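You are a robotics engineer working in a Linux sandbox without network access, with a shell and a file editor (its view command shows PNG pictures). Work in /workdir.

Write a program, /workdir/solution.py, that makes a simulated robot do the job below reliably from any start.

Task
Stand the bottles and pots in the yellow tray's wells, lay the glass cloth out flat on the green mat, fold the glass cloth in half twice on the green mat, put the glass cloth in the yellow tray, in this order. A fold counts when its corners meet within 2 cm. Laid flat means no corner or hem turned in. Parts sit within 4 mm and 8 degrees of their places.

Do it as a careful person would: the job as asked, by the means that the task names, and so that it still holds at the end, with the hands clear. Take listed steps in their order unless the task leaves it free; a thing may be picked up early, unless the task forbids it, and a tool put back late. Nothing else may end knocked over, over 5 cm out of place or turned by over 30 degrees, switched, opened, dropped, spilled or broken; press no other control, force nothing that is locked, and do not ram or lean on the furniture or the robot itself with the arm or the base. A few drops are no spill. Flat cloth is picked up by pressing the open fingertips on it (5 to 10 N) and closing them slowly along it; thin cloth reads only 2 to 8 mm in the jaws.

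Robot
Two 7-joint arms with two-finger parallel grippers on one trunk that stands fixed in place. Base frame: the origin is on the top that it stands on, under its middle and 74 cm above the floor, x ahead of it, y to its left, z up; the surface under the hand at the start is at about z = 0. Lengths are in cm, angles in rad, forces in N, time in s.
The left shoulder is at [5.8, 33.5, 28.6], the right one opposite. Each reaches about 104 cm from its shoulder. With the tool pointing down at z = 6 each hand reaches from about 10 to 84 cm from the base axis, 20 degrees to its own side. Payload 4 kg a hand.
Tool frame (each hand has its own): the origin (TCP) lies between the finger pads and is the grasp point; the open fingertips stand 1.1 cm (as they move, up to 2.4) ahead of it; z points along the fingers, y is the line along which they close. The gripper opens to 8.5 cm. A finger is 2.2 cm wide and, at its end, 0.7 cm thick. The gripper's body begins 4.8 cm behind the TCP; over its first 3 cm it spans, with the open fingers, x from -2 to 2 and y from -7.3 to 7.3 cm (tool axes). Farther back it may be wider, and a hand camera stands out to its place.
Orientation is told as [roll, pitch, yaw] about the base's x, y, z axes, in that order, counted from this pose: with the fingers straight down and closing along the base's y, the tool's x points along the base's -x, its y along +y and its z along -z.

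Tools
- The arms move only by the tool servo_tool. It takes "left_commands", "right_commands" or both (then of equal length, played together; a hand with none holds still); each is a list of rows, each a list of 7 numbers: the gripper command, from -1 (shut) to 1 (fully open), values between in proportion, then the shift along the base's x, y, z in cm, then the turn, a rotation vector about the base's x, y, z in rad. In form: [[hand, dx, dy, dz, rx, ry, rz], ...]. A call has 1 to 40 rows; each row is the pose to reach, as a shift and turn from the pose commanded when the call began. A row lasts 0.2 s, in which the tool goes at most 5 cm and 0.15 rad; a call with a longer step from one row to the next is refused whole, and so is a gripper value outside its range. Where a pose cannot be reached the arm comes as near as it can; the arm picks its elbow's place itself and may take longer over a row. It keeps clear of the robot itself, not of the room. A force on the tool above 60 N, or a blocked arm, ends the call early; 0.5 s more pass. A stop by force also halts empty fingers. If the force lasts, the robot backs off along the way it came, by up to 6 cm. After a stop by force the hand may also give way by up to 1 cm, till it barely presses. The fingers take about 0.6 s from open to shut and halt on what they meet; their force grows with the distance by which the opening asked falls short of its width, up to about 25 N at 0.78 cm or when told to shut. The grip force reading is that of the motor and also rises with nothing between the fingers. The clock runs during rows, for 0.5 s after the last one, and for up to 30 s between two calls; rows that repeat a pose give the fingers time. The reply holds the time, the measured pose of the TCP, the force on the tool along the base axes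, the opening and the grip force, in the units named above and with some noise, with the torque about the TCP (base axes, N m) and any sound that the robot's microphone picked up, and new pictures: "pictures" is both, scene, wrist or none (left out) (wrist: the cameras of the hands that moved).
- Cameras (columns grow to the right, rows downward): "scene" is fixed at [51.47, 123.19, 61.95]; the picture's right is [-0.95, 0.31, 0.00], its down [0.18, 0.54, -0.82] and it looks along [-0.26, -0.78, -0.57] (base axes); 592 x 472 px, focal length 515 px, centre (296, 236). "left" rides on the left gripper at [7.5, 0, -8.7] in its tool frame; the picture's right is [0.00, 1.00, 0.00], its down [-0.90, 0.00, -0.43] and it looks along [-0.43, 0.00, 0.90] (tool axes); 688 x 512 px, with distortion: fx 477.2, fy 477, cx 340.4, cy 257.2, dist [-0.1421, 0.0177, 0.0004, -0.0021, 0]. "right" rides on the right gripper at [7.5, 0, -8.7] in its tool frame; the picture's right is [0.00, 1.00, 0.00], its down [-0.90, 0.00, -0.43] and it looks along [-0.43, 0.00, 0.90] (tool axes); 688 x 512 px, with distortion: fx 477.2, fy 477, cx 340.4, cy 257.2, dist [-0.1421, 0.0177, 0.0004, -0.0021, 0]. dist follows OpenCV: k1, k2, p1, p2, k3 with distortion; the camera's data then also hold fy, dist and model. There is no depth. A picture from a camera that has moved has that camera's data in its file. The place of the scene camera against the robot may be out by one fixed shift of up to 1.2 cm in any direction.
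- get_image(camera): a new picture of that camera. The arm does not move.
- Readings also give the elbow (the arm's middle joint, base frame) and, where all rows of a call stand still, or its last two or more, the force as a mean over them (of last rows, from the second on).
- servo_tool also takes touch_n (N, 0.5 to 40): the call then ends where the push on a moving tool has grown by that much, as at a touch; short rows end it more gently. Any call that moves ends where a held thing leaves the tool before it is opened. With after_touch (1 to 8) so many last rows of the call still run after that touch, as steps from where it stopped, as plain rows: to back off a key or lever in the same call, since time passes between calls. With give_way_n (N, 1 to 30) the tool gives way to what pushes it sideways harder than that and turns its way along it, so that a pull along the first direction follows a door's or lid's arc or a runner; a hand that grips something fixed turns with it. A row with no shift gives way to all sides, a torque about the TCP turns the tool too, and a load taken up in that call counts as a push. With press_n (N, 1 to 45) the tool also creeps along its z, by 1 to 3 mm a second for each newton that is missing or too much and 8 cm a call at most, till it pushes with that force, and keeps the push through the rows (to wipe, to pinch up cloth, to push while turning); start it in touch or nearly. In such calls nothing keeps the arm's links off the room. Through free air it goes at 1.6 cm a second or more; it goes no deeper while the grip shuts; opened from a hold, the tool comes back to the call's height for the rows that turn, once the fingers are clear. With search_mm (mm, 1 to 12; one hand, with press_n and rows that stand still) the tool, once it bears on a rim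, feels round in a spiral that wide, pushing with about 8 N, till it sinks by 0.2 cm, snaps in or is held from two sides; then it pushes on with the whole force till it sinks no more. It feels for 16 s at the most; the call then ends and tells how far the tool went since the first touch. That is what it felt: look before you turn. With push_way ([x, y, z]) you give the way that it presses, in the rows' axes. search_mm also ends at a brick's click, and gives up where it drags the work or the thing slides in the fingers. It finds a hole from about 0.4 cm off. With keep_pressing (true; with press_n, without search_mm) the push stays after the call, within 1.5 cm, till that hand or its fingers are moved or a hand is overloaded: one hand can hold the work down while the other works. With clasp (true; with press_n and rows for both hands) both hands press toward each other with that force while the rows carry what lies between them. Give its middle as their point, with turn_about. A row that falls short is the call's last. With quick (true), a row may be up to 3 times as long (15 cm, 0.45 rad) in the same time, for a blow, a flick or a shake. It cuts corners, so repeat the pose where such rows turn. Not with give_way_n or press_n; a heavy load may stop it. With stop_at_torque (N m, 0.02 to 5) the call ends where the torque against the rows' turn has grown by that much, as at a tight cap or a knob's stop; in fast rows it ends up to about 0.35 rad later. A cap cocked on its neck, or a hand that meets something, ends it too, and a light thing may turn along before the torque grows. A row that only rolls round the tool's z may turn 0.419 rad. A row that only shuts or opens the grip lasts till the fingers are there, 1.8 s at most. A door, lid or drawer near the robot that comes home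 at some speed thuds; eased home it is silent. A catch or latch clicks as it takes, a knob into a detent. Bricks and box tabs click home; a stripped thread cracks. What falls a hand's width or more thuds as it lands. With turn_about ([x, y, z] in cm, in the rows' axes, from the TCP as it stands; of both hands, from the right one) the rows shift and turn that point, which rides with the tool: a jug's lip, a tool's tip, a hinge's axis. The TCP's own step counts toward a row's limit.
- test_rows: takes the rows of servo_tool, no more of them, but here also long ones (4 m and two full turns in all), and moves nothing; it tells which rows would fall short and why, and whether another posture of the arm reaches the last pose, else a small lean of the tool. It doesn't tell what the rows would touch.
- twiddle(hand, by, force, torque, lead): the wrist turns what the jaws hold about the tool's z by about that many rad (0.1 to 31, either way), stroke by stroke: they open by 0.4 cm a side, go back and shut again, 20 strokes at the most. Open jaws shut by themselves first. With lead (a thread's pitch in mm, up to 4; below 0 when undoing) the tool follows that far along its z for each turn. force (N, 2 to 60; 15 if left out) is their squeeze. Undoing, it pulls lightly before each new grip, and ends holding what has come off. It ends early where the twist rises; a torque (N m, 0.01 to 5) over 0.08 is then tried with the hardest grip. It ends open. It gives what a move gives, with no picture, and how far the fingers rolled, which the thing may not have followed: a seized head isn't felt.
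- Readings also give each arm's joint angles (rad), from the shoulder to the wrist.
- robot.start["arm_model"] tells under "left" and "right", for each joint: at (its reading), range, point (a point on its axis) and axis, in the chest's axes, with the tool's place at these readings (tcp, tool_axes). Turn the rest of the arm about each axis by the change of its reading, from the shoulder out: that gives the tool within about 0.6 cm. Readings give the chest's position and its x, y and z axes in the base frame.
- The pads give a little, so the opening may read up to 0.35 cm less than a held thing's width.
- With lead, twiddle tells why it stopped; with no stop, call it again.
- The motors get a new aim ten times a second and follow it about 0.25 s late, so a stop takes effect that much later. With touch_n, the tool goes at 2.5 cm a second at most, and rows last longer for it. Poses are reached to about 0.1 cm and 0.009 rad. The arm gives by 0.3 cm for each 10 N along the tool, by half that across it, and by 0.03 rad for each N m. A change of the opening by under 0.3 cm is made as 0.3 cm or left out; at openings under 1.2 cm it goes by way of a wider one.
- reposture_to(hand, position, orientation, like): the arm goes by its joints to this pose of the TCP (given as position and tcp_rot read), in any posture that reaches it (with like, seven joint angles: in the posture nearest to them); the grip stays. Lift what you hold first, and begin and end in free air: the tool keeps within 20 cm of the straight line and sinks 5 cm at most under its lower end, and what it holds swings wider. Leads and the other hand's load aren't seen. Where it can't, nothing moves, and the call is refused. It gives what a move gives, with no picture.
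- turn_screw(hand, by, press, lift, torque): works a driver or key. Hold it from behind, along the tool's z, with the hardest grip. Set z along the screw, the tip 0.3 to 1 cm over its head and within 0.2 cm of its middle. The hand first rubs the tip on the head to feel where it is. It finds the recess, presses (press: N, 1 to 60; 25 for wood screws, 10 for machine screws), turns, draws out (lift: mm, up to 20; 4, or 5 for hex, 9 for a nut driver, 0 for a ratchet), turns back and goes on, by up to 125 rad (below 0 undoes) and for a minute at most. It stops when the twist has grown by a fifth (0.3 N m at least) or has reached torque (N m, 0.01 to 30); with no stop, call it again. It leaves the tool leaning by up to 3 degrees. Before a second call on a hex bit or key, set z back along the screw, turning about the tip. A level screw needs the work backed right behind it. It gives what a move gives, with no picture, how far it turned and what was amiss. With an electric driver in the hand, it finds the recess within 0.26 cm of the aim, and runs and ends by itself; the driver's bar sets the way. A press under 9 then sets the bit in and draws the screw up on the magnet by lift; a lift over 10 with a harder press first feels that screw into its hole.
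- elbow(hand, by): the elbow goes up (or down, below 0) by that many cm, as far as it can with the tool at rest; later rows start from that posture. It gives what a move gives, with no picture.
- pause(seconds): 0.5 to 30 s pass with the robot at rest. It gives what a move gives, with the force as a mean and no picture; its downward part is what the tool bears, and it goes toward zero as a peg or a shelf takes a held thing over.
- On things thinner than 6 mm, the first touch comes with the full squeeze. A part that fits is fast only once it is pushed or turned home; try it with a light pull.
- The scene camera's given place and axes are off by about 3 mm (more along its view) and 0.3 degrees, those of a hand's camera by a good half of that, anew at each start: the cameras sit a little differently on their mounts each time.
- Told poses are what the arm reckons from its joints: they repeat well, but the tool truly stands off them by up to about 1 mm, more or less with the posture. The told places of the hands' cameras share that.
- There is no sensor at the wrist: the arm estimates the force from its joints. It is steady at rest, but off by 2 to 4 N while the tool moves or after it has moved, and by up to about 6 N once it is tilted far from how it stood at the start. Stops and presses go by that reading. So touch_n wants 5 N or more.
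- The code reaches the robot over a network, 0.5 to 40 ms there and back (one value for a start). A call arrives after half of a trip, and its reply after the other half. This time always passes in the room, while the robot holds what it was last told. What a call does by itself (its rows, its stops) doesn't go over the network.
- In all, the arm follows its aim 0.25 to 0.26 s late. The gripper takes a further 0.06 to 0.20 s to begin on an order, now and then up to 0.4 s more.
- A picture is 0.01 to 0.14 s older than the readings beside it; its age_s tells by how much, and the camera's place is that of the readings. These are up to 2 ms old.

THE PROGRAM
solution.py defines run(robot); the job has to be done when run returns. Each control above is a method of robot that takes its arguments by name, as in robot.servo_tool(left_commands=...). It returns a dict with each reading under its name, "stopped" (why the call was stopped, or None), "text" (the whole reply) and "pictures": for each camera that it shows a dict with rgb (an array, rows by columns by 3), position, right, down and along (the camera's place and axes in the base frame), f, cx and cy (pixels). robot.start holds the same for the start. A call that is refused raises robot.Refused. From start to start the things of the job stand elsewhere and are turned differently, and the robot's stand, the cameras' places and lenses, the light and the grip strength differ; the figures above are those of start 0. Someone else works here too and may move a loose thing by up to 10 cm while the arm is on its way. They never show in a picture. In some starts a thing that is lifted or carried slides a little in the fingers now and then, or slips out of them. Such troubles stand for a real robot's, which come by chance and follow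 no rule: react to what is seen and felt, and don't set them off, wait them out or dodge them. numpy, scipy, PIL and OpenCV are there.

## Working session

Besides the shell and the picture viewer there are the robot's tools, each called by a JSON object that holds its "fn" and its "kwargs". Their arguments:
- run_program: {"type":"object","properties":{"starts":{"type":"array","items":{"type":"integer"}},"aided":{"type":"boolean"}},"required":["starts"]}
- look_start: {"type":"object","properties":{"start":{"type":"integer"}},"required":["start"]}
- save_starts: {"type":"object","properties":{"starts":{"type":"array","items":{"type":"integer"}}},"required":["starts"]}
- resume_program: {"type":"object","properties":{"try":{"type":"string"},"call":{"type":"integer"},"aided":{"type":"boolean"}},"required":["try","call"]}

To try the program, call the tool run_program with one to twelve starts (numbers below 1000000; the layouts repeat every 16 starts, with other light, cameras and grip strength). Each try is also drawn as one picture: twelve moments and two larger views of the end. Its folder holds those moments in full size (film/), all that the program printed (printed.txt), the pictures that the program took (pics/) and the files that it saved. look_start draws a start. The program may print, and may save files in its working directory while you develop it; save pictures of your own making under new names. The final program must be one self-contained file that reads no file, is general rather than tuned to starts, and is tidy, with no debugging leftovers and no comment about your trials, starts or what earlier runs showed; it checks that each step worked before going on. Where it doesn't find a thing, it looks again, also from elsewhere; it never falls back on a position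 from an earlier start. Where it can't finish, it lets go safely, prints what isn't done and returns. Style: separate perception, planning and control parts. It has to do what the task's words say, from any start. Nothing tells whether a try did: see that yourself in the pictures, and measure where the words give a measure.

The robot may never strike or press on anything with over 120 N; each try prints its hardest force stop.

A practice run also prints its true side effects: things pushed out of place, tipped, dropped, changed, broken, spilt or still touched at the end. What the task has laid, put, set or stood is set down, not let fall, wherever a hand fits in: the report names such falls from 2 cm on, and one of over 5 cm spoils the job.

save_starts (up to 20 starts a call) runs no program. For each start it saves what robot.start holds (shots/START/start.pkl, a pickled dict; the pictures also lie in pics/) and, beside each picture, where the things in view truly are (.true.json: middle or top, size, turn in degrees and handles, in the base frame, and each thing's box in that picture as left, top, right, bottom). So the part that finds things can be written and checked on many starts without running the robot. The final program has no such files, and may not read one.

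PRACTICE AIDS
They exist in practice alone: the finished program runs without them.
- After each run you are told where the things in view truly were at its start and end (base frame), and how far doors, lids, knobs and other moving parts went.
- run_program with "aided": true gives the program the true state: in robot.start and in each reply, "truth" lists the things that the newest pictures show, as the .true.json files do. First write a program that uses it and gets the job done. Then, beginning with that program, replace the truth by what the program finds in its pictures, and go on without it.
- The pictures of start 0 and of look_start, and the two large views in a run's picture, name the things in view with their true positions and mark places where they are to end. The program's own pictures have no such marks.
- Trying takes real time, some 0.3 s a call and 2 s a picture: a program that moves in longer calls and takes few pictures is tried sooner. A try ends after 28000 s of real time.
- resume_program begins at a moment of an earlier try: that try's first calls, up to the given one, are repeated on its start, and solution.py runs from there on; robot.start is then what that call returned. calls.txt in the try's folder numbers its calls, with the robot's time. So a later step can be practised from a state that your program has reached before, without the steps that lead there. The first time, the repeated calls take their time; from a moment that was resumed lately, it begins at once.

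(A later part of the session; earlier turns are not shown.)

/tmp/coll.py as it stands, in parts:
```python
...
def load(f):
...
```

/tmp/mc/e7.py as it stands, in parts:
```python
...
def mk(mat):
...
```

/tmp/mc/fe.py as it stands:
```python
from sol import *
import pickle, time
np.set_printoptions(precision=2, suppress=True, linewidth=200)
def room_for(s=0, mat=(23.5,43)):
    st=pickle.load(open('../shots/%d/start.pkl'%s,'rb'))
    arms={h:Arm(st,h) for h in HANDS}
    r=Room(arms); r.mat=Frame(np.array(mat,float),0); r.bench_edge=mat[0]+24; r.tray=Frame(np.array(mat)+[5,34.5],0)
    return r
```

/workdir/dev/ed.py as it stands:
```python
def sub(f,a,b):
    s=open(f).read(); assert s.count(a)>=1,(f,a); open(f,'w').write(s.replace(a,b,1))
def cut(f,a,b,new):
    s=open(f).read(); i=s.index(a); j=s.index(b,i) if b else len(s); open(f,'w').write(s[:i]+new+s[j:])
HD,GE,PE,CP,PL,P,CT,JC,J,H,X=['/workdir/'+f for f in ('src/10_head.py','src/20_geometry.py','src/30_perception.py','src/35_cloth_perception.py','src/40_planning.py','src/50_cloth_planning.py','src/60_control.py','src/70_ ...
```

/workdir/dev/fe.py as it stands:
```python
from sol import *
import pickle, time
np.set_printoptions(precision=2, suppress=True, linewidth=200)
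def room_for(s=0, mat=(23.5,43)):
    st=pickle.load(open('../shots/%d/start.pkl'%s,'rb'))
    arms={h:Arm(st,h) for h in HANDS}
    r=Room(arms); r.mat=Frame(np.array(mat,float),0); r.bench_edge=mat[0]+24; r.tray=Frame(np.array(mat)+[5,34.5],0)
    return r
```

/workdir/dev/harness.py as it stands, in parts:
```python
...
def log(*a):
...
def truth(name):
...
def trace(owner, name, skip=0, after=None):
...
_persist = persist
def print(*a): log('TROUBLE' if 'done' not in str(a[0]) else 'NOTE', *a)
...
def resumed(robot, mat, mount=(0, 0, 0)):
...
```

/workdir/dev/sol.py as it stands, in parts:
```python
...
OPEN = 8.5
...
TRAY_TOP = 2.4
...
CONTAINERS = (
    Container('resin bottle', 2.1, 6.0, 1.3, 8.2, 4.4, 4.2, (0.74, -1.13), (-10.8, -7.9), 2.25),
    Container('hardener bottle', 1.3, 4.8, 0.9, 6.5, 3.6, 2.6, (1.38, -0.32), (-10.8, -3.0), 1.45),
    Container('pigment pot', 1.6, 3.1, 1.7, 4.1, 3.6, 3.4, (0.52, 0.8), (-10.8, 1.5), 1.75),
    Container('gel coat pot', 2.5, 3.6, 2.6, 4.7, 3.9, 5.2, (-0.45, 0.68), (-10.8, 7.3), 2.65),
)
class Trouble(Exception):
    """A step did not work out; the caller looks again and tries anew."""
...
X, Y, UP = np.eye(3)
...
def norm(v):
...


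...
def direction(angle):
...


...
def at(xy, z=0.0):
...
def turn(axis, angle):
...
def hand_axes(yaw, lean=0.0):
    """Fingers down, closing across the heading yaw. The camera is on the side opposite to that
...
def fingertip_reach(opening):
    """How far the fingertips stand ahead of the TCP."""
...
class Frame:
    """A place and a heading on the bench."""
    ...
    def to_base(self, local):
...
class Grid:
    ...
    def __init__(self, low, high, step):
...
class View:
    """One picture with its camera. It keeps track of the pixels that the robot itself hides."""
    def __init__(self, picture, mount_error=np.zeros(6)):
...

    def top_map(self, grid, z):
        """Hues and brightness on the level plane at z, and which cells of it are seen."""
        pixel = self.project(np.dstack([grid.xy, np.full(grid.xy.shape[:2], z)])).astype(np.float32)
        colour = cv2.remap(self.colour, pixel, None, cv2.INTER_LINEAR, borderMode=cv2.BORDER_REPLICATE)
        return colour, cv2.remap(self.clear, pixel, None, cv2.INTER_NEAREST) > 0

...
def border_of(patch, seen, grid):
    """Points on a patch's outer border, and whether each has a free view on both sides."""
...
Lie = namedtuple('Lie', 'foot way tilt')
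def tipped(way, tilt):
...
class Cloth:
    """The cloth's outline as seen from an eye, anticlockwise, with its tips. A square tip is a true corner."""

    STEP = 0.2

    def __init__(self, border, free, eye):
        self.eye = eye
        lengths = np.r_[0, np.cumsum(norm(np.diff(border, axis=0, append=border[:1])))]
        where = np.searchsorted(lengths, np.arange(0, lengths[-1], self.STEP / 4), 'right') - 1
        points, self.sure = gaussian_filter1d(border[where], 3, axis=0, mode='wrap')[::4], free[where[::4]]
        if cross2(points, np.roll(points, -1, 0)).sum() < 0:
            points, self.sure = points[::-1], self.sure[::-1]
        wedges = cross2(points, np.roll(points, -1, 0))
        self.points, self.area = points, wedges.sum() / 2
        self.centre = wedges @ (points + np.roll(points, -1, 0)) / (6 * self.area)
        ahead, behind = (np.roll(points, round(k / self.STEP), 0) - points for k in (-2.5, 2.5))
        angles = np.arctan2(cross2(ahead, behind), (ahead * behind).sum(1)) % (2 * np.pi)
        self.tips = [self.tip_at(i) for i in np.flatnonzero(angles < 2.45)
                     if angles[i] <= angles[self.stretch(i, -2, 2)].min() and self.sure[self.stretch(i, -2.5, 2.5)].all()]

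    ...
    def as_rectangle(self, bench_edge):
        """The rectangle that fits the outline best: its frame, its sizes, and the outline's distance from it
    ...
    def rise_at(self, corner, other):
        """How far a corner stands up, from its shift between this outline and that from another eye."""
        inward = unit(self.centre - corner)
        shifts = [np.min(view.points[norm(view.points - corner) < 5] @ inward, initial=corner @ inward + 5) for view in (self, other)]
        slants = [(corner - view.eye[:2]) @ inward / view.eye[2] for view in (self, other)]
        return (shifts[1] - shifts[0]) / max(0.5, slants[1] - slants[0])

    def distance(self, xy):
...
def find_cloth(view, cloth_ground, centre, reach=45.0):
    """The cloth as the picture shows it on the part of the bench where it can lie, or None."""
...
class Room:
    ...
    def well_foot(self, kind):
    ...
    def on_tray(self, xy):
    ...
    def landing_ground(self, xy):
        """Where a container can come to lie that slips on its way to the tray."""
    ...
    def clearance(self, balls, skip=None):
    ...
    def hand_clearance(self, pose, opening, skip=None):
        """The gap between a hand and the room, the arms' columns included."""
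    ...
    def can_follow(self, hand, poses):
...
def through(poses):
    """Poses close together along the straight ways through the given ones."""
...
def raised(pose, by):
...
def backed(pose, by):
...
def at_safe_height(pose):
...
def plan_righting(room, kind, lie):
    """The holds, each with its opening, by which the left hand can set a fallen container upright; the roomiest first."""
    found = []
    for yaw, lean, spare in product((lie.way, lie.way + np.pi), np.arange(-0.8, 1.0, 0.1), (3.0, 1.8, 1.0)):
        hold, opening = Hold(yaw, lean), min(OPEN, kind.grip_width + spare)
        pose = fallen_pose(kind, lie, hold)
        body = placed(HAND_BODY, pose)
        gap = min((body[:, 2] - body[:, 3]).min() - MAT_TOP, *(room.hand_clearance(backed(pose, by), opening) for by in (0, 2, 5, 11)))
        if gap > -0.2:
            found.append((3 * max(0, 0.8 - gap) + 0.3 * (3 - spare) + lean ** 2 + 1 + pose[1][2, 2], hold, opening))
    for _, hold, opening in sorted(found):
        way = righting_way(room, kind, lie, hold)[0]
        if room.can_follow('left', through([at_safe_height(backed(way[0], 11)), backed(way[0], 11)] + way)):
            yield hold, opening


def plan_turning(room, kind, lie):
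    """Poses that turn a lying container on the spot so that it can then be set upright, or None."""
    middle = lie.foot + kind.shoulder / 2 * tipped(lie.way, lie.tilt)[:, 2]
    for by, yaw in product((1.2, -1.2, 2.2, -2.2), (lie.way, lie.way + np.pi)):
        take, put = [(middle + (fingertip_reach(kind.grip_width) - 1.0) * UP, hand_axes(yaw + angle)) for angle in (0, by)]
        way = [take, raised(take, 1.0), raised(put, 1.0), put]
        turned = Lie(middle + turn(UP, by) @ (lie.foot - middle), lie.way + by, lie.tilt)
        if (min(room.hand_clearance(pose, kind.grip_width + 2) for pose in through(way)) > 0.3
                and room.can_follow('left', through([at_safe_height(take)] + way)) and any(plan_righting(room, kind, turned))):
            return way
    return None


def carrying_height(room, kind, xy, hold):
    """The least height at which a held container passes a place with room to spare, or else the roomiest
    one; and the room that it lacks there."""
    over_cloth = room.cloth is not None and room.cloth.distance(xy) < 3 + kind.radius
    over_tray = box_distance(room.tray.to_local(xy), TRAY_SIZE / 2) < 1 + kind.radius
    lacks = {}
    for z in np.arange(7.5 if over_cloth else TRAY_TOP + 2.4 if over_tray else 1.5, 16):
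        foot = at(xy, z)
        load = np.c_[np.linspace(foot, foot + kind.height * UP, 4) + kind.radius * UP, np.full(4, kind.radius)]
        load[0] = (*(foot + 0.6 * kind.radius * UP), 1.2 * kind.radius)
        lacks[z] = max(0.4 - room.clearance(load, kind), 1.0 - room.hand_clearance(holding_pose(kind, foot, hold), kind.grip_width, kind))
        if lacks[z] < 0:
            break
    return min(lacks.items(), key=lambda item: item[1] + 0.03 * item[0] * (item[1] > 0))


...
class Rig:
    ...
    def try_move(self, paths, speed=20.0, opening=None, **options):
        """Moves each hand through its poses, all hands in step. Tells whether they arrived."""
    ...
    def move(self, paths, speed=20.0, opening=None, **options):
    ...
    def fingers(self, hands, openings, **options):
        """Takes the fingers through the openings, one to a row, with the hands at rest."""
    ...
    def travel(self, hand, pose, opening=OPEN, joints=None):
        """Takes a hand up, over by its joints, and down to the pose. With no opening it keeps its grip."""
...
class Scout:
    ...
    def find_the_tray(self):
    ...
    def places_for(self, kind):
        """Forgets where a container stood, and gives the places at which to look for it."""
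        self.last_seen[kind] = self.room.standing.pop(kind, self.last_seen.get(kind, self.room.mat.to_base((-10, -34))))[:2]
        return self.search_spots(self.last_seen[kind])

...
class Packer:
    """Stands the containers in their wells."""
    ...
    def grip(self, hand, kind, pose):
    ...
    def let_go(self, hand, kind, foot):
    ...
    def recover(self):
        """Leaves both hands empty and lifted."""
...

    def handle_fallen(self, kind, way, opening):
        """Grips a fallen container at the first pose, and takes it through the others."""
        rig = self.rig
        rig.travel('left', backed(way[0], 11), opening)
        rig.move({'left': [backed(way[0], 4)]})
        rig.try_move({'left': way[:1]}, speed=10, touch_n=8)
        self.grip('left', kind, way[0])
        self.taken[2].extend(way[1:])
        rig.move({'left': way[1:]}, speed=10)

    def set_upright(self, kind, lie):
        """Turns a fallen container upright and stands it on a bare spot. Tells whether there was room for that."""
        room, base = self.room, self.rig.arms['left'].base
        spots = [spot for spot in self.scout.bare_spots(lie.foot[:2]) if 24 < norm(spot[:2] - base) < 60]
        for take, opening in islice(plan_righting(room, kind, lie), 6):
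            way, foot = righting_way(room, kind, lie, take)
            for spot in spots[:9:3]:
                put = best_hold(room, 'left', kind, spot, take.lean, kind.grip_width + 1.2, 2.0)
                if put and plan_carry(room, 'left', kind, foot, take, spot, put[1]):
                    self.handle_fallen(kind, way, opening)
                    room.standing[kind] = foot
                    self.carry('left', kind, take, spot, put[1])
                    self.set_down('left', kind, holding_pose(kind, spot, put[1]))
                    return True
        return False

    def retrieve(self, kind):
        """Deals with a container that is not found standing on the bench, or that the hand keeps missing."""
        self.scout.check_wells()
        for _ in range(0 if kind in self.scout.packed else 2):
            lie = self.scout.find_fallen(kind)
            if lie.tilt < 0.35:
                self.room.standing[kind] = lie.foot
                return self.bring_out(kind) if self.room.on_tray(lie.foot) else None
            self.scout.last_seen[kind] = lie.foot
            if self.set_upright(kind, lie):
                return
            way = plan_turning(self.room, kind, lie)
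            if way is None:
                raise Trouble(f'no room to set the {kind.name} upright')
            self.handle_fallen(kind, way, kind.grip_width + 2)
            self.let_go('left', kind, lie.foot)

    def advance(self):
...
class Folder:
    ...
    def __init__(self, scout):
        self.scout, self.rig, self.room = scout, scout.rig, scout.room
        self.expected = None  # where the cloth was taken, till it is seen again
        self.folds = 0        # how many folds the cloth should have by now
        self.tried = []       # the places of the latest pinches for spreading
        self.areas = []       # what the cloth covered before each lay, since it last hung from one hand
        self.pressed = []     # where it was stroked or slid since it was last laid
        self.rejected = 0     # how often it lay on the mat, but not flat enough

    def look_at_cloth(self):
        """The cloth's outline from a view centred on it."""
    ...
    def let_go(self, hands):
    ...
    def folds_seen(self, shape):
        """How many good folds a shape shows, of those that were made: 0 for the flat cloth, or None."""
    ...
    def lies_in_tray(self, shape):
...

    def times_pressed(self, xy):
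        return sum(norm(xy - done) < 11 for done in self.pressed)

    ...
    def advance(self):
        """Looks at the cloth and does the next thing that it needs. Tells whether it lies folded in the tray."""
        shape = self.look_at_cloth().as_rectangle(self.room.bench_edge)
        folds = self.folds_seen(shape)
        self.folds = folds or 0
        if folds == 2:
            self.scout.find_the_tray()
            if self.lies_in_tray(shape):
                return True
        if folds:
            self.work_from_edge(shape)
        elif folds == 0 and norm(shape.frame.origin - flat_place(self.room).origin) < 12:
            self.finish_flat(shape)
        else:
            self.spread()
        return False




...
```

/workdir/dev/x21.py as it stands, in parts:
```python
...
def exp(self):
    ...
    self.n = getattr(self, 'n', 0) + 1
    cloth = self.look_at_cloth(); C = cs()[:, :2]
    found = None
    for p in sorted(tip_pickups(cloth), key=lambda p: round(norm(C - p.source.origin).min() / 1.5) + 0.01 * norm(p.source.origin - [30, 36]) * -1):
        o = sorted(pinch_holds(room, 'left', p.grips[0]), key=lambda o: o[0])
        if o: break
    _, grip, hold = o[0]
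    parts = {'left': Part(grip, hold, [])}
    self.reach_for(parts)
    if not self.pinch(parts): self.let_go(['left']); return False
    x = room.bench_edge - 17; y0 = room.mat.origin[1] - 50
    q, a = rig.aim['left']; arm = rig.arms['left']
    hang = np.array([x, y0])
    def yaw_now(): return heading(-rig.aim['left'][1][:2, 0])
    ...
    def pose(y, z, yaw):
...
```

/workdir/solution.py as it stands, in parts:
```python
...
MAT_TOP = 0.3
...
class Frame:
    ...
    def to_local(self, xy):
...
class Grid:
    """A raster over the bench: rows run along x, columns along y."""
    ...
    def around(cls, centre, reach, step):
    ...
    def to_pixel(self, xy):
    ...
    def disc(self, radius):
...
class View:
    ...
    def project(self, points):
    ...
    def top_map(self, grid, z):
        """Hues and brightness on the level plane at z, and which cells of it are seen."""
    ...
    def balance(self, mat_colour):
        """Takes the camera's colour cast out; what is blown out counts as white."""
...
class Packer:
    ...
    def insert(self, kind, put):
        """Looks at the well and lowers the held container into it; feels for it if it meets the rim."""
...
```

```bash
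cd /workdir; cat > /tmp/sc2.py <<'E'
import sys, glob, json, pickle, os, re
sys.path.insert(0,'/workdir'); sys.path.insert(0,'/tmp')
from solution import *
from coll import load
D=pickle.load(open('/tmp/pk2.pkl','rb'))
BAD={'73','76','53','52','38','19'}
def crease(view,shape,pts):
    grid=Grid.around(shape.frame.origin,10,0.1)
    colour,seen=view.top_map(grid,MAT_TOP+0.1)
    px=view.project(np.dstack([grid.xy,np.full(grid.xy.shape[:2],0.4)])).astype(np.float32)
    rgb=cv2.remap(view.rgb.astype(np.float32),px,None,cv2.INTER_LINEAR)
    inside=cv2.fillPoly(np.zeros(seen.shape,np.uint8),[np.round(grid.to_pixel(pts)).astype(np.int32)],1)
    blue=colour[...,1]-colour[...,0]
    stripe=cv2.dilate(((blue>np.median(blue[inside>0])+0.15)&(cv2.erode(inside,grid.disc(0.4))>0)).astype(np.uint8),grid.disc(0.6))
    ok=(cv2.erode(inside,grid.disc(0.9))>0)&(stripe==0)
    loc=shape.frame.to_local(grid.xy)
    out={}
    ch=np.argmin(np.median(rgb[ok],0))
    for cn,sh in (('G',colour[...,2]),('min',np.log(rgb[...,ch]+4))):
      for sg in (2.0,3.0):
        shade=cv2.GaussianBlur(sh.astype(np.float32),(0,0),sg)
        dark=cv2.morphologyEx(shade,cv2.MORPH_BLACKHAT,grid.disc(0.9))
        for rn,reg in (('back',loc[...,0]<3),('tri',loc[...,1]-loc[...,0]>-2),('quad',(loc[...,0]<3)&(loc[...,1]>-1))):
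            vals=np.sort(dark[ok&reg])[::-1]
            for k in (40,100,250): out[cn,sg,rn,k]=vals[k]
    return out
S={}
for run,xs in D.items():
    if not xs: continue
    rs=[]
    for f,mc,r,pts,sure in xs[:1]+xs[-1:]:
        v=load(f); v.balance(mc); rs.append(crease(v,r,pts))
    S[run[-2:]]={k:max(x[k] for x in rs) for k in rs[0]}
for k in S['73']:
    good=np.array([S[s][k] for s in S if s not in BAD])
    print(k,' '.join('%s:%.3f/%d'%(b,S[b][k],(good>=S[b][k]).sum()) for b in sorted(BAD)),'| good q70 %.3f q85 %.3f'%tuple(np.quantile(good,[.7,.85])))
E
python3 /tmp/sc2.py; grep -n "\.eye\|Cloth(" src/50_cloth_planning.py src/35_cloth_perception.py src/80_job_cloth.py; cat dev/t_perch.py; cat dev/build.sh
```

```text
('G', 2.0, 'back', 40) 19:0.067/5 38:0.064/5 52:0.077/3 53:0.096/1 73:0.202/0 76:0.103/1 | good q70 0.054 q85 0.062
('G', 2.0, 'back', 100) 19:0.063/5 38:0.058/6 52:0.067/4 53:0.091/1 73:0.142/0 76:0.092/1 | good q70 0.050 q85 0.056
('G', 2.0, 'back', 250) 19:0.055/5 38:0.049/6 52:0.058/4 53:0.083/1 73:0.069/2 76:0.075/1 | good q70 0.042 q85 0.050
('G', 2.0, 'tri', 40) 19:0.067/8 38:0.064/8 52:0.077/5 53:0.096/2 73:0.202/0 76:0.103/2 | good q70 0.060 q85 0.070
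('G', 2.0, 'tri', 100) 19:0.062/8 38:0.058/9 52:0.067/5 53:0.091/2 73:0.142/0 76:0.092/2 | good q70 0.053 q85 0.065
('G', 2.0, 'tri', 250) 19:0.052/8 38:0.050/9 52:0.057/5 53:0.083/2 73:0.069/3 76:0.075/2 | good q70 0.045 q85 0.054
('G', 2.0, 'quad', 40) 19:0.043/19 38:0.064/4 52:0.077/2 53:0.094/1 73:0.202/0 76:0.093/1 | good q70 0.050 q85 0.059
('G', 2.0, 'quad', 100) 19:0.038/19 38:0.058/5 52:0.067/3 53:0.087/1 73:0.142/0 76:0.079/1 | good q70 0.045 q85 0.052
('G', 2.0, 'quad', 250) 19:0.032/17 38:0.048/5 52:0.049/5 53:0.078/1 73:0.069/2 76:0.059/3 | good q70 0.038 q85 0.044
('G', 3.0, 'back', 40) 19:0.057/4 38:0.051/6 52:0.057/4 53:0.079/1 73:0.153/0 76:0.077/1 | good q70 0.044 q85 0.050
('G', 3.0, 'back', 100) 19:0.054/4 38:0.046/6 52:0.053/4 53:0.075/1 73:0.109/0 76:0.070/1 | good q70 0.039 q85 0.044
('G', 3.0, 'back', 250) 19:0.045/5 38:0.040/6 52:0.048/3 53:0.069/1 73:0.047/4 76:0.057/2 | good q70 0.033 q85 0.039
('G', 3.0, 'tri', 40) 19:0.057/7 38:0.051/11 52:0.057/7 53:0.079/2 73:0.153/0 76:0.077/2 | good q70 0.050 q85 0.062
('G', 3.0, 'tri', 100) 19:0.053/7 38:0.046/12 52:0.053/7 53:0.075/2 73:0.109/0 76:0.070/2 | good q70 0.046 q85 0.057
('G', 3.0, 'tri', 250) 19:0.043/8 38:0.041/9 52:0.047/7 53:0.069/2 73:0.047/7 76:0.057/3 | good q70 0.038 q85 0.047
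('G', 3.0, 'quad', 40) 19:0.035/17 38:0.051/5 52:0.057/3 53:0.076/1 73:0.153/0 76:0.073/1 | good q70 0.041 q85 0.048
('G', 3.0, 'quad', 100) 19:0.032/15 38:0.046/5 52:0.050/4 53:0.070/1 73:0.109/0 76:0.064/2 | good q70 0.037 q85 0.042
('G', 3.0, 'quad', 250) 19:0.026/15 38:0.039/5 52:0.036/6 53:0.064/1 73:0.047/3 76:0.043/4 | good q70 0.030 q85 0.035
('min', 2.0, 'back', 40) 19:0.084/4 38:0.063/12 52:0.095/3 53:0.115/1 73:0.225/0 76:0.131/1 | good q70 0.065 q85 0.076
('min', 2.0, 'back', 100) 19:0.077/4 38:0.058/12 52:0.081/4 53:0.107/1 73:0.161/0 76:0.123/1 | good q70 0.059 q85 0.068
('min', 2.0, 'back', 250) 19:0.068/4 38:0.049/14 52:0.071/3 53:0.099/1 73:0.083/2 76:0.111/0 | good q70 0.051 q85 0.062
('min', 2.0, 'tri', 40) 19:0.084/5 38:0.063/18 52:0.095/4 53:0.115/2 73:0.225/0 76:0.131/2 | good q70 0.073 q85 0.082
('min', 2.0, 'tri', 100) 19:0.077/5 38:0.058/17 52:0.081/5 53:0.107/2 73:0.161/0 76:0.123/1 | good q70 0.064 q85 0.074
('min', 2.0, 'tri', 250) 19:0.066/5 38:0.052/15 52:0.071/4 53:0.099/1 73:0.083/3 76:0.111/0 | good q70 0.056 q85 0.064
('min', 2.0, 'quad', 40) 19:0.050/23 38:0.063/12 52:0.095/2 53:0.114/1 73:0.225/0 76:0.126/1 | good q70 0.064 q85 0.072
('min', 2.0, 'quad', 100) 19:0.046/20 38:0.058/10 52:0.080/3 53:0.105/1 73:0.161/0 76:0.109/1 | good q70 0.056 q85 0.064
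('min', 2.0, 'quad', 250) 19:0.037/20 38:0.049/10 52:0.060/5 53:0.094/1 73:0.083/2 76:0.080/2 | good q70 0.048 q85 0.056
('min', 3.0, 'back', 40) 19:0.070/4 38:0.049/13 52:0.070/4 53:0.093/1 73:0.175/0 76:0.101/1 | good q70 0.052 q85 0.060
('min', 3.0, 'back', 100) 19:0.066/4 38:0.045/13 52:0.064/4 53:0.088/1 73:0.124/0 76:0.094/1 | good q70 0.046 q85 0.055
('min', 3.0, 'back', 250) 19:0.056/4 38:0.039/11 52:0.058/4 53:0.080/1 73:0.053/5 76:0.086/1 | good q70 0.038 q85 0.049
('min', 3.0, 'tri', 40) 19:0.070/5 38:0.049/19 52:0.070/5 53:0.093/2 73:0.175/0 76:0.101/2 | good q70 0.059 q85 0.068
('min', 3.0, 'tri', 100) 19:0.066/5 38:0.045/18 52:0.064/5 53:0.088/2 73:0.124/0 76:0.094/2 | good q70 0.053 q85 0.061
('min', 3.0, 'tri', 250) 19:0.054/6 38:0.040/14 52:0.057/4 53:0.080/2 73:0.053/6 76:0.086/2 | good q70 0.046 q85 0.053
('min', 3.0, 'quad', 40) 19:0.040/20 38:0.049/12 52:0.070/3 53:0.090/1 73:0.175/0 76:0.100/1 | good q70 0.050 q85 0.058
('min', 3.0, 'quad', 100) 19:0.037/19 38:0.045/13 52:0.060/4 53:0.083/1 73:0.124/0 76:0.087/1 | good q70 0.045 q85 0.051
('min', 3.0, 'quad', 250) 19:0.030/18 38:0.037/9 52:0.044/6 53:0.075/1 73:0.053/4 76:0.061/2 | good q70 0.035 q85 0.043
src/35_cloth_perception.py:11:        self.eye = eye
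src/35_cloth_perception.py:75:        slants = [(corner - view.eye[:2]) @ inward / view.eye[2] for view in (self, other)]
src/35_cloth_perception.py:107:    return Cloth(*border_of(patch, seen, grid), view.eye)
def _lie(a, r): return r and ('centre', r.foot + tipped(r.way, r.tilt)[:, 2] * a[1].height / 2, truth(a[1].name))
def run(robot):
    try:
        if START == 64:
            scout = resumed(robot, (23.48, 42.95), (-0.03, 0.14, 0.12)); lost = CONTAINERS[3]
            scout.room.tray = Frame(np.array([28.83, 76.85]), -0.045); where = [18., 84, 0]
        else:
            scout = resumed(robot, (23.5, 33), (0, 0.1, 0)); lost = CONTAINERS[0]
            scout.room.tray = Frame(np.array([29, 68.7]), -0.035); where = [32., 26.5, 0]
        scout.packed = set(CONTAINERS) - {lost}
        for k in scout.packed: scout.room.standing[k] = scout.room.well_foot(k)
        scout.room.standing[lost] = np.array(where)
        trace(globals(), 'find_lie', 1, _lie); trace(globals(), 'find_body', 9); trace(globals(), 'plan_turning', 9)
        trace(Packer, 'set_down', 1, lambda a, r: truth(a[2].name))
        trace(Packer, 'handle_fallen', 1, lambda a, r: a[0].rig.opening('left'))
        trace(Packer, 'set_upright', 1)
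        packer = Packer(scout); packer.attempts[lost] = 2
        if START == 56:
            packer.recover()
            _cw = Scout.check_wells
            def cw(self):
                _cw(self); self.packed |= set(CONTAINERS) - {lost}
            Scout.check_wells = cw
        log(_persist(packer.advance, packer.recover, 3))
    except Exception: log(_tb.format_exc())
#!/bin/bash
cd /workdir
if [ -z "$1" ]; then cat src/*.py > solution.py; else cat src/*.py dev/harness.py dev/xlib.py dev/$1.py > solution.py; fi
cat src/*.py > dev/sol.py
python3 -m py_compile solution.py && python3 dev/fake.py | grep -v '\[\]$' | grep -v "\['STEP', 'yaw'\]" | cut -c1-200; date
```

```bash
cd /workdir/dev; cat > /tmp/p.py <<'E'
from ed import *
sub(PE,'''    def top_map(self, grid, z):
        """Hues and brightness on the level plane at z, and which cells of it are seen."""
        pixel = self.project(np.dstack([grid.xy, np.full(grid.xy.shape[:2], z)])).astype(np.float32)
        colour = cv2.remap(self.colour, pixel, None, cv2.INTER_LINEAR, borderMode=cv2.BORDER_REPLICATE)
''','''    def top_map(self, grid, z, raw=False):
        """Hues and brightness (or the raw picture) on the level plane at z, and which cells of it are seen."""
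        pixel = self.project(np.dstack([grid.xy, np.full(grid.xy.shape[:2], z)])).astype(np.float32)
        colour = cv2.remap(self.rgb.astype(np.float32) if raw else self.colour, pixel, None, cv2.INTER_LINEAR, borderMode=cv2.BORDER_REPLICATE)
''')
sub(CP,'''"""The cloth's outline as seen from an eye, anticlockwise''','''"""The cloth's outline in a view, anticlockwise''')
sub(CP,'''    def __init__(self, border, free, eye):
        self.eye = eye
''','''    def __init__(self, border, free, view):
        self.view = view
''')
sub(CP,'''        shifts = [np.min(view.points[norm(view.points - corner) < 5] @ inward, initial=corner @ inward + 5) for view in (self, other)]
        slants = [(corner - view.eye[:2]) @ inward / view.eye[2] for view in (self, other)]
        return (shifts[1] - shifts[0]) / max(0.5, slants[1] - slants[0])
''','''        shifts = [np.min(points[norm(points - corner) < 5] @ inward, initial=corner @ inward + 5) for points in (self.points, other.points)]
        slants = [(corner - eye[:2]) @ inward / eye[2] for eye in (self.view.eye, other.view.eye)]
        return (shifts[1] - shifts[0]) / max(0.5, slants[1] - slants[0])

    def crease_shade(self, shape):
        """How dark the darkest square centimetre of creases on a packet is, as a share of the light. The rim,
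        the blue stripe and the bulge of the fold at the front are left out."""
        grid = Grid.around(shape.frame.origin, 11, 0.1)
        (colour, seen), (rgb, _) = (self.view.top_map(grid, MAT_TOP + 0.1, raw) for raw in (False, True))
        inside = cv2.fillPoly(np.zeros(seen.shape, np.uint8), [np.round(grid.to_pixel(self.points)).astype(np.int32)], 1) & seen
        blueness = colour[..., 1] - colour[..., 0]
        stripe = cv2.erode(inside, grid.disc(0.4)) & (blueness > np.median(blueness[inside > 0]) + 0.15)
        top = (cv2.erode(inside, grid.disc(0.9)) > cv2.dilate(stripe, grid.disc(0.6))) & (shape.frame.to_local(grid.xy)[..., 0] < 3)
        least_blown_out = rgb[..., np.argmin(np.median(rgb[inside > 0], axis=0))]
        shade = cv2.morphologyEx(cv2.GaussianBlur(np.log(least_blown_out + 4), (0, 0), 2.0), cv2.MORPH_BLACKHAT, grid.disc(0.9))
        return np.sort(shade * top, axis=None)[-round(1 / grid.step ** 2)]
''')
sub(CP,'return Cloth(*border_of(patch, seen, grid), view.eye)','return Cloth(*border_of(patch, seen, grid), view)')
sub(J,'''        self.rejected = 0     # how often it lay on the mat, but not flat enough
''','''        self.rejected = 0     # how often it lay on the mat, but not flat enough
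        self.refolded = 0     # how often a creased packet was opened again
''')
sub(J,'''        shape = self.look_at_cloth().as_rectangle(self.room.bench_edge)
        folds = self.folds_seen(shape)
        self.folds = folds or 0
        if folds == 2:
            self.scout.find_the_tray()
            if self.lies_in_tray(shape):
                return True
''','''        cloth = self.look_at_cloth()
        shape = cloth.as_rectangle(self.room.bench_edge)
        folds = self.folds_seen(shape)
        if folds == 2:
            self.scout.find_the_tray()
            if self.lies_in_tray(shape):
                return True
            if self.is_creased(cloth, shape):
                print('the top layer of the packet is creased; folding anew')
                folds, self.refolded = None, self.refolded + 1
        self.folds = folds or 0
''')
sub(J,'''    def times_pressed(self, xy):''','''    def is_creased(self, cloth, shape):
        """Whether a packet on the mat shows the creases of a top layer that is drawn in or turned back."""
        return not self.room.on_tray(shape.corners).any() and cloth.crease_shade(shape) > 0.068 + 0.02 * self.refolded

    def times_pressed(self, xy):''')
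sub(PL,'''        gap = min((body[:, 2] - body[:, 3]).min() - MAT_TOP, *(room.hand_clearance(backed(pose, by), opening) for by in (0, 2, 5, 11)))
''','''        gap = min((body[:, 2] - body[:, 3]).min() - MAT_TOP, room.hand_clearance(pose, kind.grip_width),
                  *(room.hand_clearance(backed(pose, by), opening) for by in (0, 2, 5, 11)))
''')
cut(PL,'def plan_turning(room, kind, lie):','def carrying_height(','''def lying_grips(kind, lie):
    """Poses and widths by which a lying container can be taken from above: by its sides, by its ends,
    or by its sides with the fingertips over the tray's rim."""
    middle = lie.foot + kind.height / 2 * tipped(lie.way, lie.tilt)[:, 2]
    grips = [(0, 2 * kind.radius, middle[2] - 1.0), (np.pi / 2, kind.height, middle[2] - 0.8), (0, 2 * kind.radius, TRAY_TOP + 0.15)]
    return [((at(middle, tips + fingertip_reach(width)), hand_axes(lie.way + yaw + reverse)), width)
            for yaw, width, tips in grips if width < OPEN - 1.5 for reverse in (0, np.pi)]


def plan_shifting(room, kind, lie):
    """The poses and the grip's width that turn a lying container, or take it away from a wall, so that
    it can then be set upright; and its foot there. None if there is no room."""
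    for take, width in lying_grips(kind, lie):
        if min(room.hand_clearance(take, width + spare) for spare in (0, 1.6)) < -0.1:
            continue
        shifts = [at(far * direction(way)) for far in (5, 8) for way in lie.way + np.pi / 2 * np.array([1, 3, 0, 2])]
        for shift, by in product([np.zeros(3)] + shifts, (0, 1.2, -1.2, 2.2, -2.2)):
            put = raised((take[0] + shift, turn(UP, by) @ take[1]), 0.2)
            way = [take, raised(take, 1.0), raised((put[0], take[1]), 0.8), raised(put, 0.8), put]
            laid = Lie(take[0] + shift + turn(UP, by) @ (lie.foot - take[0]), lie.way + by, lie.tilt)
            load = np.c_[np.linspace(laid.foot, laid.foot + kind.height * tipped(laid.way, laid.tilt)[:, 2], 4), np.full(4, kind.radius)]
            if ((by or shift.any()) and room.clearance(load) > 0.5 and room.landing_ground(put[0][:2] + [6, 0])
                    and min(room.hand_clearance(pose, width) for pose in through(way)) > -0.1
                    and room.can_follow('left', through([at_safe_height(take)] + way)) and any(plan_righting(room, kind, laid))):
                return way, width, laid.foot
    return None


''')
cut(JC,'    def handle_fallen(self, kind, way, opening):','    def set_upright(','''    def reach_fallen(self, pose, opening):
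        self.rig.travel('left', backed(pose, 11), opening)
        self.rig.move({'left': [backed(pose, 4)]})
        self.rig.try_move({'left': [pose]}, speed=10, touch_n=8)

    def shift_fallen(self, kind, lie):
        """Lays a fallen container so that there is room to set it upright."""
        rig, plan = self.rig, plan_shifting(self.room, kind, lie)
        if plan is None:
            raise Trouble(f'no room to set the {kind.name} upright')
        way, width, self.scout.last_seen[kind] = plan
        self.reach_fallen(way[0], width + 1.6)
        rig.fingers(['left'], [width + 0.6, width - 1.2, width - 1.2])
        rig.try_move({'left': way[1:]}, speed=8)
        rig.fingers(['left'], [width + 1.6] * 2)
        rig.move({'left': [backed(rig.aim['left'], 8)]}, speed=12)

''')
sub(JC,'''                    self.handle_fallen(kind, way, opening)
                    room.standing[kind] = foot
''','''                    self.reach_fallen(way[0], opening)
                    self.grip('left', kind, way[0])
                    self.taken[2].extend(way[1:])
                    self.rig.move({'left': way[1:]}, speed=10)
                    room.standing[kind] = foot
''')
sub(JC,'''            way = plan_turning(self.room, kind, lie)
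            if way is None:
                raise Trouble(f'no room to set the {kind.name} upright')
            self.handle_fallen(kind, way, kind.grip_width + 2)
            self.let_go('left', kind, lie.foot)
''','''            self.shift_fallen(kind, lie)
''')
sub(JC,"        self.last_seen[kind] = self.room.standing.pop(kind, self.last_seen.get(kind, self.room.mat.to_base((-10, -34))))[:2]","        self.last_seen[kind] = self.room.standing.pop(kind, self.last_seen.get(kind, self.room.mat.to_base((-10, -34))))[:2]")
E
PYTHONPATH=.:$PYTHONPATH python3 /tmp/p.py
cat > t_wall.py <<'E'
def _lie(a, r): return r and ('centre', r.foot + tipped(r.way, r.tilt)[:, 2] * a[1].height / 2, truth(a[1].name))
def run(robot):
    try:
        scout = resumed(robot, (23.5, 43), (0, 0.1, 0)); lost = CONTAINERS[2]
        scout.room.tray = Frame(np.array([28.5, 77.5]), 0.0); where = [32., 60, 0]
        scout.packed = set(CONTAINERS) - {lost}
        for k in scout.packed: scout.room.standing[k] = scout.room.well_foot(k)
        scout.room.standing[lost] = np.array(where)
        trace(globals(), 'find_lie', 1, _lie); trace(globals(), 'find_body', 9); trace(globals(), 'plan_shifting', 9)
        trace(Packer, 'set_down', 1, lambda a, r: truth(a[2].name))
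        trace(Packer, 'shift_fallen', 1, lambda a, r: truth(a[1].name))
        trace(Packer, 'set_upright', 1)
        packer = Packer(scout); packer.attempts[lost] = 2
        packer.recover()
        log(_persist(packer.advance, packer.recover, 5))
    except Exception: log(_tb.format_exc())
E
./build.sh t_wall
cat > /tmp/t1.py <<'E'
from e7 import *
r=mk((23.5,43))
for k in CONTAINERS:
    r=mk((23.5,43)); del r.standing[k]
    for name,mid,way in (('wall',(33.7,77.5-10.8-k.radius,0.1+k.radius),np.pi),('wall2',(25,77.5-10.8-k.radius,0.1+k.radius),0.05),('recess',(33.,77.5-9.8+k.radius,0.4+k.radius),np.pi),('free',(32,26.5,0.3+k.radius),1.0),('back',(28.5-14.4-k.radius,77,k.radius),np.pi/2)):
        t=time.time()
        lie=Lie(np.array(mid)-k.height/2*at(direction(way)),way,np.pi/2)
        a=next(plan_righting(r,k,lie),None)
        p=plan_shifting(r,k,lie)
        print(k.name,name,a,p and (p[0][0][0],p[0][-1][0],p[1]),'%.1fs'%(time.time()-t))
E
PYTHONPATH=.:$PYTHONPATH timeout 200 python3 /tmp/t1.py; sed -n 75,112p ../runs/075_start75/calls.txt | tr '\n' ';'
```

```text
unused: ['aimed', 'begin', 'both', 'do_cloth', 'drag', 'filmed', 'fold2_watch', 'level_axes', 'pinch_corner', 'press_corner', 'rel', 'scene', 'shake', 'side_camera', 'slerp', 'swivel', 'tips_at', 'var
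resin bottle wall None (array([33.7, 64.6,  4.7]), array([33.7, 59.6,  4.9]), 4.2) 2.3s
resin bottle wall2 None (array([25. , 64.6,  4.7]), array([25.25, 59.61,  4.9 ]), 4.2) 2.3s
resin bottle recess None (array([33. , 69.8,  4.7]), array([33. , 74.8,  4.9]), 4.2) 1.7s
resin bottle free (Hold(yaw=1.0, lean=np.float64(-0.5000000000000001)), 7.2) (array([32.  , 26.5 ,  3.55]), array([36.21, 23.8 ,  3.75]), 4.2) 5.7s
resin bottle back None None 9.8s
hardener bottle wall None (array([33.7 , 65.4 ,  2.29]), array([33.7 , 60.4 ,  2.49]), 6.5) 1.4s
hardener bottle wall2 None (array([25.  , 65.4 ,  2.29]), array([25.25, 60.41,  2.49]), 6.5) 1.4s
hardener bottle recess None (array([33.  , 69.  ,  2.59]), array([33.  , 64.  ,  2.79]), 6.5) 1.6s
hardener bottle free (Hold(yaw=1.0, lean=np.float64(-0.6000000000000001)), 5.6) (array([32.  , 26.5 ,  2.93]), array([36.21, 23.8 ,  3.13]), 2.6) 5.0s
hardener bottle back None None 35.9s
pigment pot wall None (array([33.7 , 65.1 ,  3.07]), array([33.7 , 60.1 ,  3.27]), 4.1) 1.4s
pigment pot wall2 None (array([25.  , 65.1 ,  3.07]), array([25.25, 60.11,  3.27]), 4.1) 1.7s
pigment pot recess None (array([33.  , 69.3 ,  3.37]), array([33.  , 74.3 ,  3.57]), 4.1) 4.4s
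pigment pot free (Hold(yaw=1.0, lean=np.float64(-0.6000000000000001)), 6.4) (array([32.  , 26.5 ,  3.18]), array([36.21, 23.8 ,  3.38]), 3.2) 5.2s
pigment pot back None None 34.5s
gel coat pot wall (Hold(yaw=6.283185307179586, lean=np.float64(0.8999999999999997)), 8.2) (array([33.7 , 64.2 ,  3.88]), array([33.7 , 59.2 ,  4.08]), 4.7) 1.5s
gel coat pot wall2 None (array([25.  , 64.2 ,  3.88]), array([25.25, 59.21,  4.08]), 4.7) 1.6s
gel coat pot recess None (array([33.  , 70.2 ,  3.92]), array([33.  , 75.2 ,  4.12]), 5.0) 3.8s
gel coat pot free (Hold(yaw=1.0, lean=np.float64(-0.5000000000000001)), 8.2) (array([32.  , 26.5 ,  3.82]), array([36.21, 23.8 ,  4.02]), 5.0) 4.5s
gel coat pot back None None 27.2s
75 148.7 s servo_tool;76 148.7 s get_image;77 149.5 s servo_tool;78 151.3 s servo_tool;79 153.0 s servo_tool;80 154.3 s servo_tool;81 162.9 s servo_tool;82 164.4 s servo_tool;83 165.5 s servo_tool;84 166.4 s servo_tool;85 169.8 s reposture_to;86 171.0 s servo_tool;87 171.0 s get_image;88 176.4 s servo_tool;89 179.6 s reposture_to;90 180.5 s servo_tool;91 180.5 s get_image;92 181.3 s servo_tool;93 182.8 s servo_tool;94 182.8 s get_image;95 183.7 s servo_tool;96 185.5 s servo_tool;97 187.1 s servo_tool;98 187.8 s servo_tool;99 189.7 s servo_tool;100 189.7 s get_image;101 191.0 s servo_tool;102 193.1 s servo_tool;103 194.2 s servo_tool;104 195.3 s servo_tool;105 196.6 s servo_tool;106 200.2 s reposture_to;107 201.4 s servo_tool;108 201.4 s get_image;109 205.2 s reposture_to;110 205.2 s get_image;111 210.9 s reposture_to;112 210.9 s get_image;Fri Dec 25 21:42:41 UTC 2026
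```

```bash
cd /workdir/dev; cat > /tmp/p.py <<'E'
from ed import *
sub(PL,'''            if ((by or shift.any()) and room.clearance(load) > 0.5 and room.landing_ground(put[0][:2] + [6, 0])
''','''            if ((by or shift.any()) and room.clearance(load) > 0.5
                    and room.on_tray(put[0]) == room.on_tray(take[0]) and room.landing_ground(put[0][:2] + [6, 0])
''')
E
PYTHONPATH=.:$PYTHONPATH python3 /tmp/p.py; ./build.sh t_wall
cat > /tmp/sc3.py <<'E'
import sys, pickle
sys.path.insert(0,'/workdir/dev'); sys.path.insert(0,'/tmp')
import json, cv2
from sol import *
import __main__
D=None
class U(pickle.Unpickler):
    def find_class(s,m,n):
        if m=='solution': m='sol'
        return super().find_class(m,n)
D=U(open('/tmp/pk2.pkl','rb')).load()
out=[]
for run,xs in D.items():
    vals=[]
    for f,mc,r,pts,sure in xs[:1]+xs[-1:]:
        d=json.load(open('/workdir/'+f[:-3]+'json')); d['rgb']=cv2.imread('/workdir/'+f)[...,::-1]
        v=View(d); v.balance(mc)
        edge=42.5 if int(run.split('start')[1])%16==10 else 47.5
        c=find_cloth(v,lambda xy:(xy[...,0]<edge-.3)&(xy[...,0]>8),r.frame.origin,14)
        vals.append(round(float(c.crease_shade(c.as_rectangle(edge))),3))
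    if vals: out.append((max(vals),run[-2:],vals))
print(sorted(out,reverse=True))
E
PYTHONPATH=.:$PYTHONPATH python3 /tmp/sc3.py
```

```text
unused: ['aimed', 'begin', 'both', 'do_cloth', 'drag', 'filmed', 'fold2_watch', 'level_axes', 'pinch_corner', 'press_corner', 'rel', 'scene', 'shake', 'side_camera', 'slerp', 'swivel', 'tips_at', 'var
[(0.162, '73', [0.162, 0.133]), (0.125, '14', [0.125, 0.113]), (0.123, '76', [0.118, 0.123]), (0.107, '53', [0.104, 0.107]), (0.096, '39', [0.081, 0.096]), (0.086, '51', [0.086, 0.084]), (0.081, '52', [0.058, 0.081]), (0.081, '48', [0.081, 0.07]), (0.077, '19', [0.075, 0.077]), (0.075, '61', [0.075, 0.061]), (0.073, '60', [0.066, 0.073]), (0.064, '81', [0.049, 0.064]), (0.064, '27', [0.063, 0.064]), (0.063, '82', [0.041, 0.063]), (0.063, '79', [0.063, 0.047]), (0.063, '28', [0.057, 0.063]), (0.06, '69', [0.06, 0.056]), (0.058, '72', [0.048, 0.058]), (0.058, '38', [0.056, 0.058]), (0.057, '36', [0.057, 0.057]), (0.057, '17', [0.057, 0.055]), (0.053, '80', [0.053, 0.05]), (0.051, '45', [0.051, 0.043]), (0.049, '46', [0.048, 0.049]), (0.047, '47', [0.047, 0.037]), (0.046, '74', [0.036, 0.046]), (0.046, '70', [0.046, 0.04]), (0.046, '68', [0.046, 0.036]), (0.045, '77', [0.045, 0.033]), (0.044, '71', [0.044, 0.037]), (0.041, '66', [0.041, 0.033]), (0.041, '65', [0.032, 0.041]), (0.041, '44', [0.03, 0.041]), (0.041, '33', [0.037, 0.041]), (0.041, '24', [0.034, 0.041]), (0.04, '78', [0.04, 0.037]), (0.04, '67', [0.04, 0.037]), (0.039, '63', [0.039, 0.031]), (0.038, '59', [0.035, 0.038]), (0.034, '35', [0.034, 0.032]), (0.033, '31', [0.029, 0.033]), (0.031, '62', [0.031, 0.028]), (0.028, '41', [0.027, 0.028]), (0.025, '40', [0.008, 0.025])]
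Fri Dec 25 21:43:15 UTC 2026
```

{"fn": "resume_program", "kwargs": {"try": "075_start75", "call": 105, "aided": true}}

```text
start 75: the program ran to its end; ended at 342 s after 78 calls; force stops 0; side effects: none; picture: runs/076_start75/film.png
truly, at the start (base frame, cm): resin bottle middle [2.2, 13.0, 4.1], turned 144.0 degrees; hardener bottle middle [2.0, 65.3, 3.3], turned 77.0 degrees; pigment pot middle [17.8, -5.2, 2.1], turned -151.0 degrees; gel coat pot middle [8.0, 75.4, 2.4], turned 80.0 degrees; glass cloth middle [29.2, 3.0, 1.8], its own corners [[29.3, -3.6, 0.1], [24.1, 11.2, 0.1], [23.5, 7.6, 1.8], [38.2, -7.5, 0.1]], 25% lying open; green mat top [23.5, 43.0, 0.3], turned -90.0 degrees; yellow tray top [32.1, 77.5, 0.4], turned -90.0 degrees; shackle pack middle [28.5, -15.0, 0.8], turned 5.0 degrees; yellow tray middle [28.5, 77.5, 1.2], turned 90.0 degrees
truly, at the end (base frame, cm): resin bottle middle [18.0, 69.8, 4.5], turned 176.0 degrees; hardener bottle middle [17.9, 74.7, 3.7], turned 17.0 degrees; pigment pot middle [17.9, 79.3, 2.5], turned -64.0 degrees; gel coat pot middle [18.0, 85.0, 2.8], turned 65.0 degrees; glass cloth middle [29.2, 3.0, 1.8], its own corners [[29.3, -3.6, 0.1], [24.1, 11.2, 0.1], [23.5, 7.6, 1.8], [38.2, -7.5, 0.1]], 25% lying open; green mat top [23.5, 43.0, 0.3], turned -90.0 degrees; yellow tray top [32.3, 77.7, 0.4], turned -90.0 degrees; yellow tray middle [28.7, 77.7, 1.2], turned 90.0 degrees; brown mailer front wall middle [40.5, -46.0, 0.2], turned to 0.0 degrees (shut 90.0, open 0.0); brown mailer middle [32.0, -46.0, 0.2], turned 90.0 degrees; brown mailer right front ear middle [40.4, -34.6, 0.2], turned to -0.0 degrees (shut 90.0, open 0.0); brown mailer left front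 ear middle [40.4, -57.4, 0.2], turned to -0.0 degrees (shut 90.0, open 0.0); brown mailer right outer wall middle [32.0, -33.5, 0.2], turned to -0.0 degrees (shut 90.0, open 0.0); brown mailer back wall middle [23.4, -46.0, 0.2], turned to -0.0 degrees (shut 90.0, open 0.0); brown mailer left outer wall middle [32.0, -58.5, 0.2], turned to -0.0 degrees (shut 90.0, open 0.0); brown mailer right wall top middle [32.0, -30.0, 0.2], turned to 0.0 degrees (shut 90.0, open 0.0)
truly, parts that move: brown mailer right inner wall turns from 90 (shut) to 0 (open) degrees: 0 at the start, 0 to 0 on the way, 0 at the end; brown mailer front wall turns from 90 (shut) to 0 (open) degrees: 0 at the start, 0 to 0 on the way, 0 at the end; brown mailer right front ear turns from 90 (shut) to 0 (open) degrees: -0 at the start, -0 to -0 on the way, -0 at the end; brown mailer left front ear turns from 90 (shut) to 0 (open) degrees: -0 at the start, -0 to -0 on the way, -0 at the end; brown mailer right outer wall turns from 90 (shut) to 0 (open) degrees: -0 at the start, -0 to -0 on the way, -0 at the end; brown mailer back wall turns from 90 (shut) to 0 (open) degrees: -0 at the start, -0 to -0 on the way, -0 at the end; brown mailer left outer wall turns from 90 (shut) to 0 (open) degrees: -0 at the start, -0 to -0 on the way, -0 at the end; brown mailer right wall top turns from 90 (shut) to 0 (open) degrees: 0 at the start, 0 to 0 on the way, 0 at the end
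```

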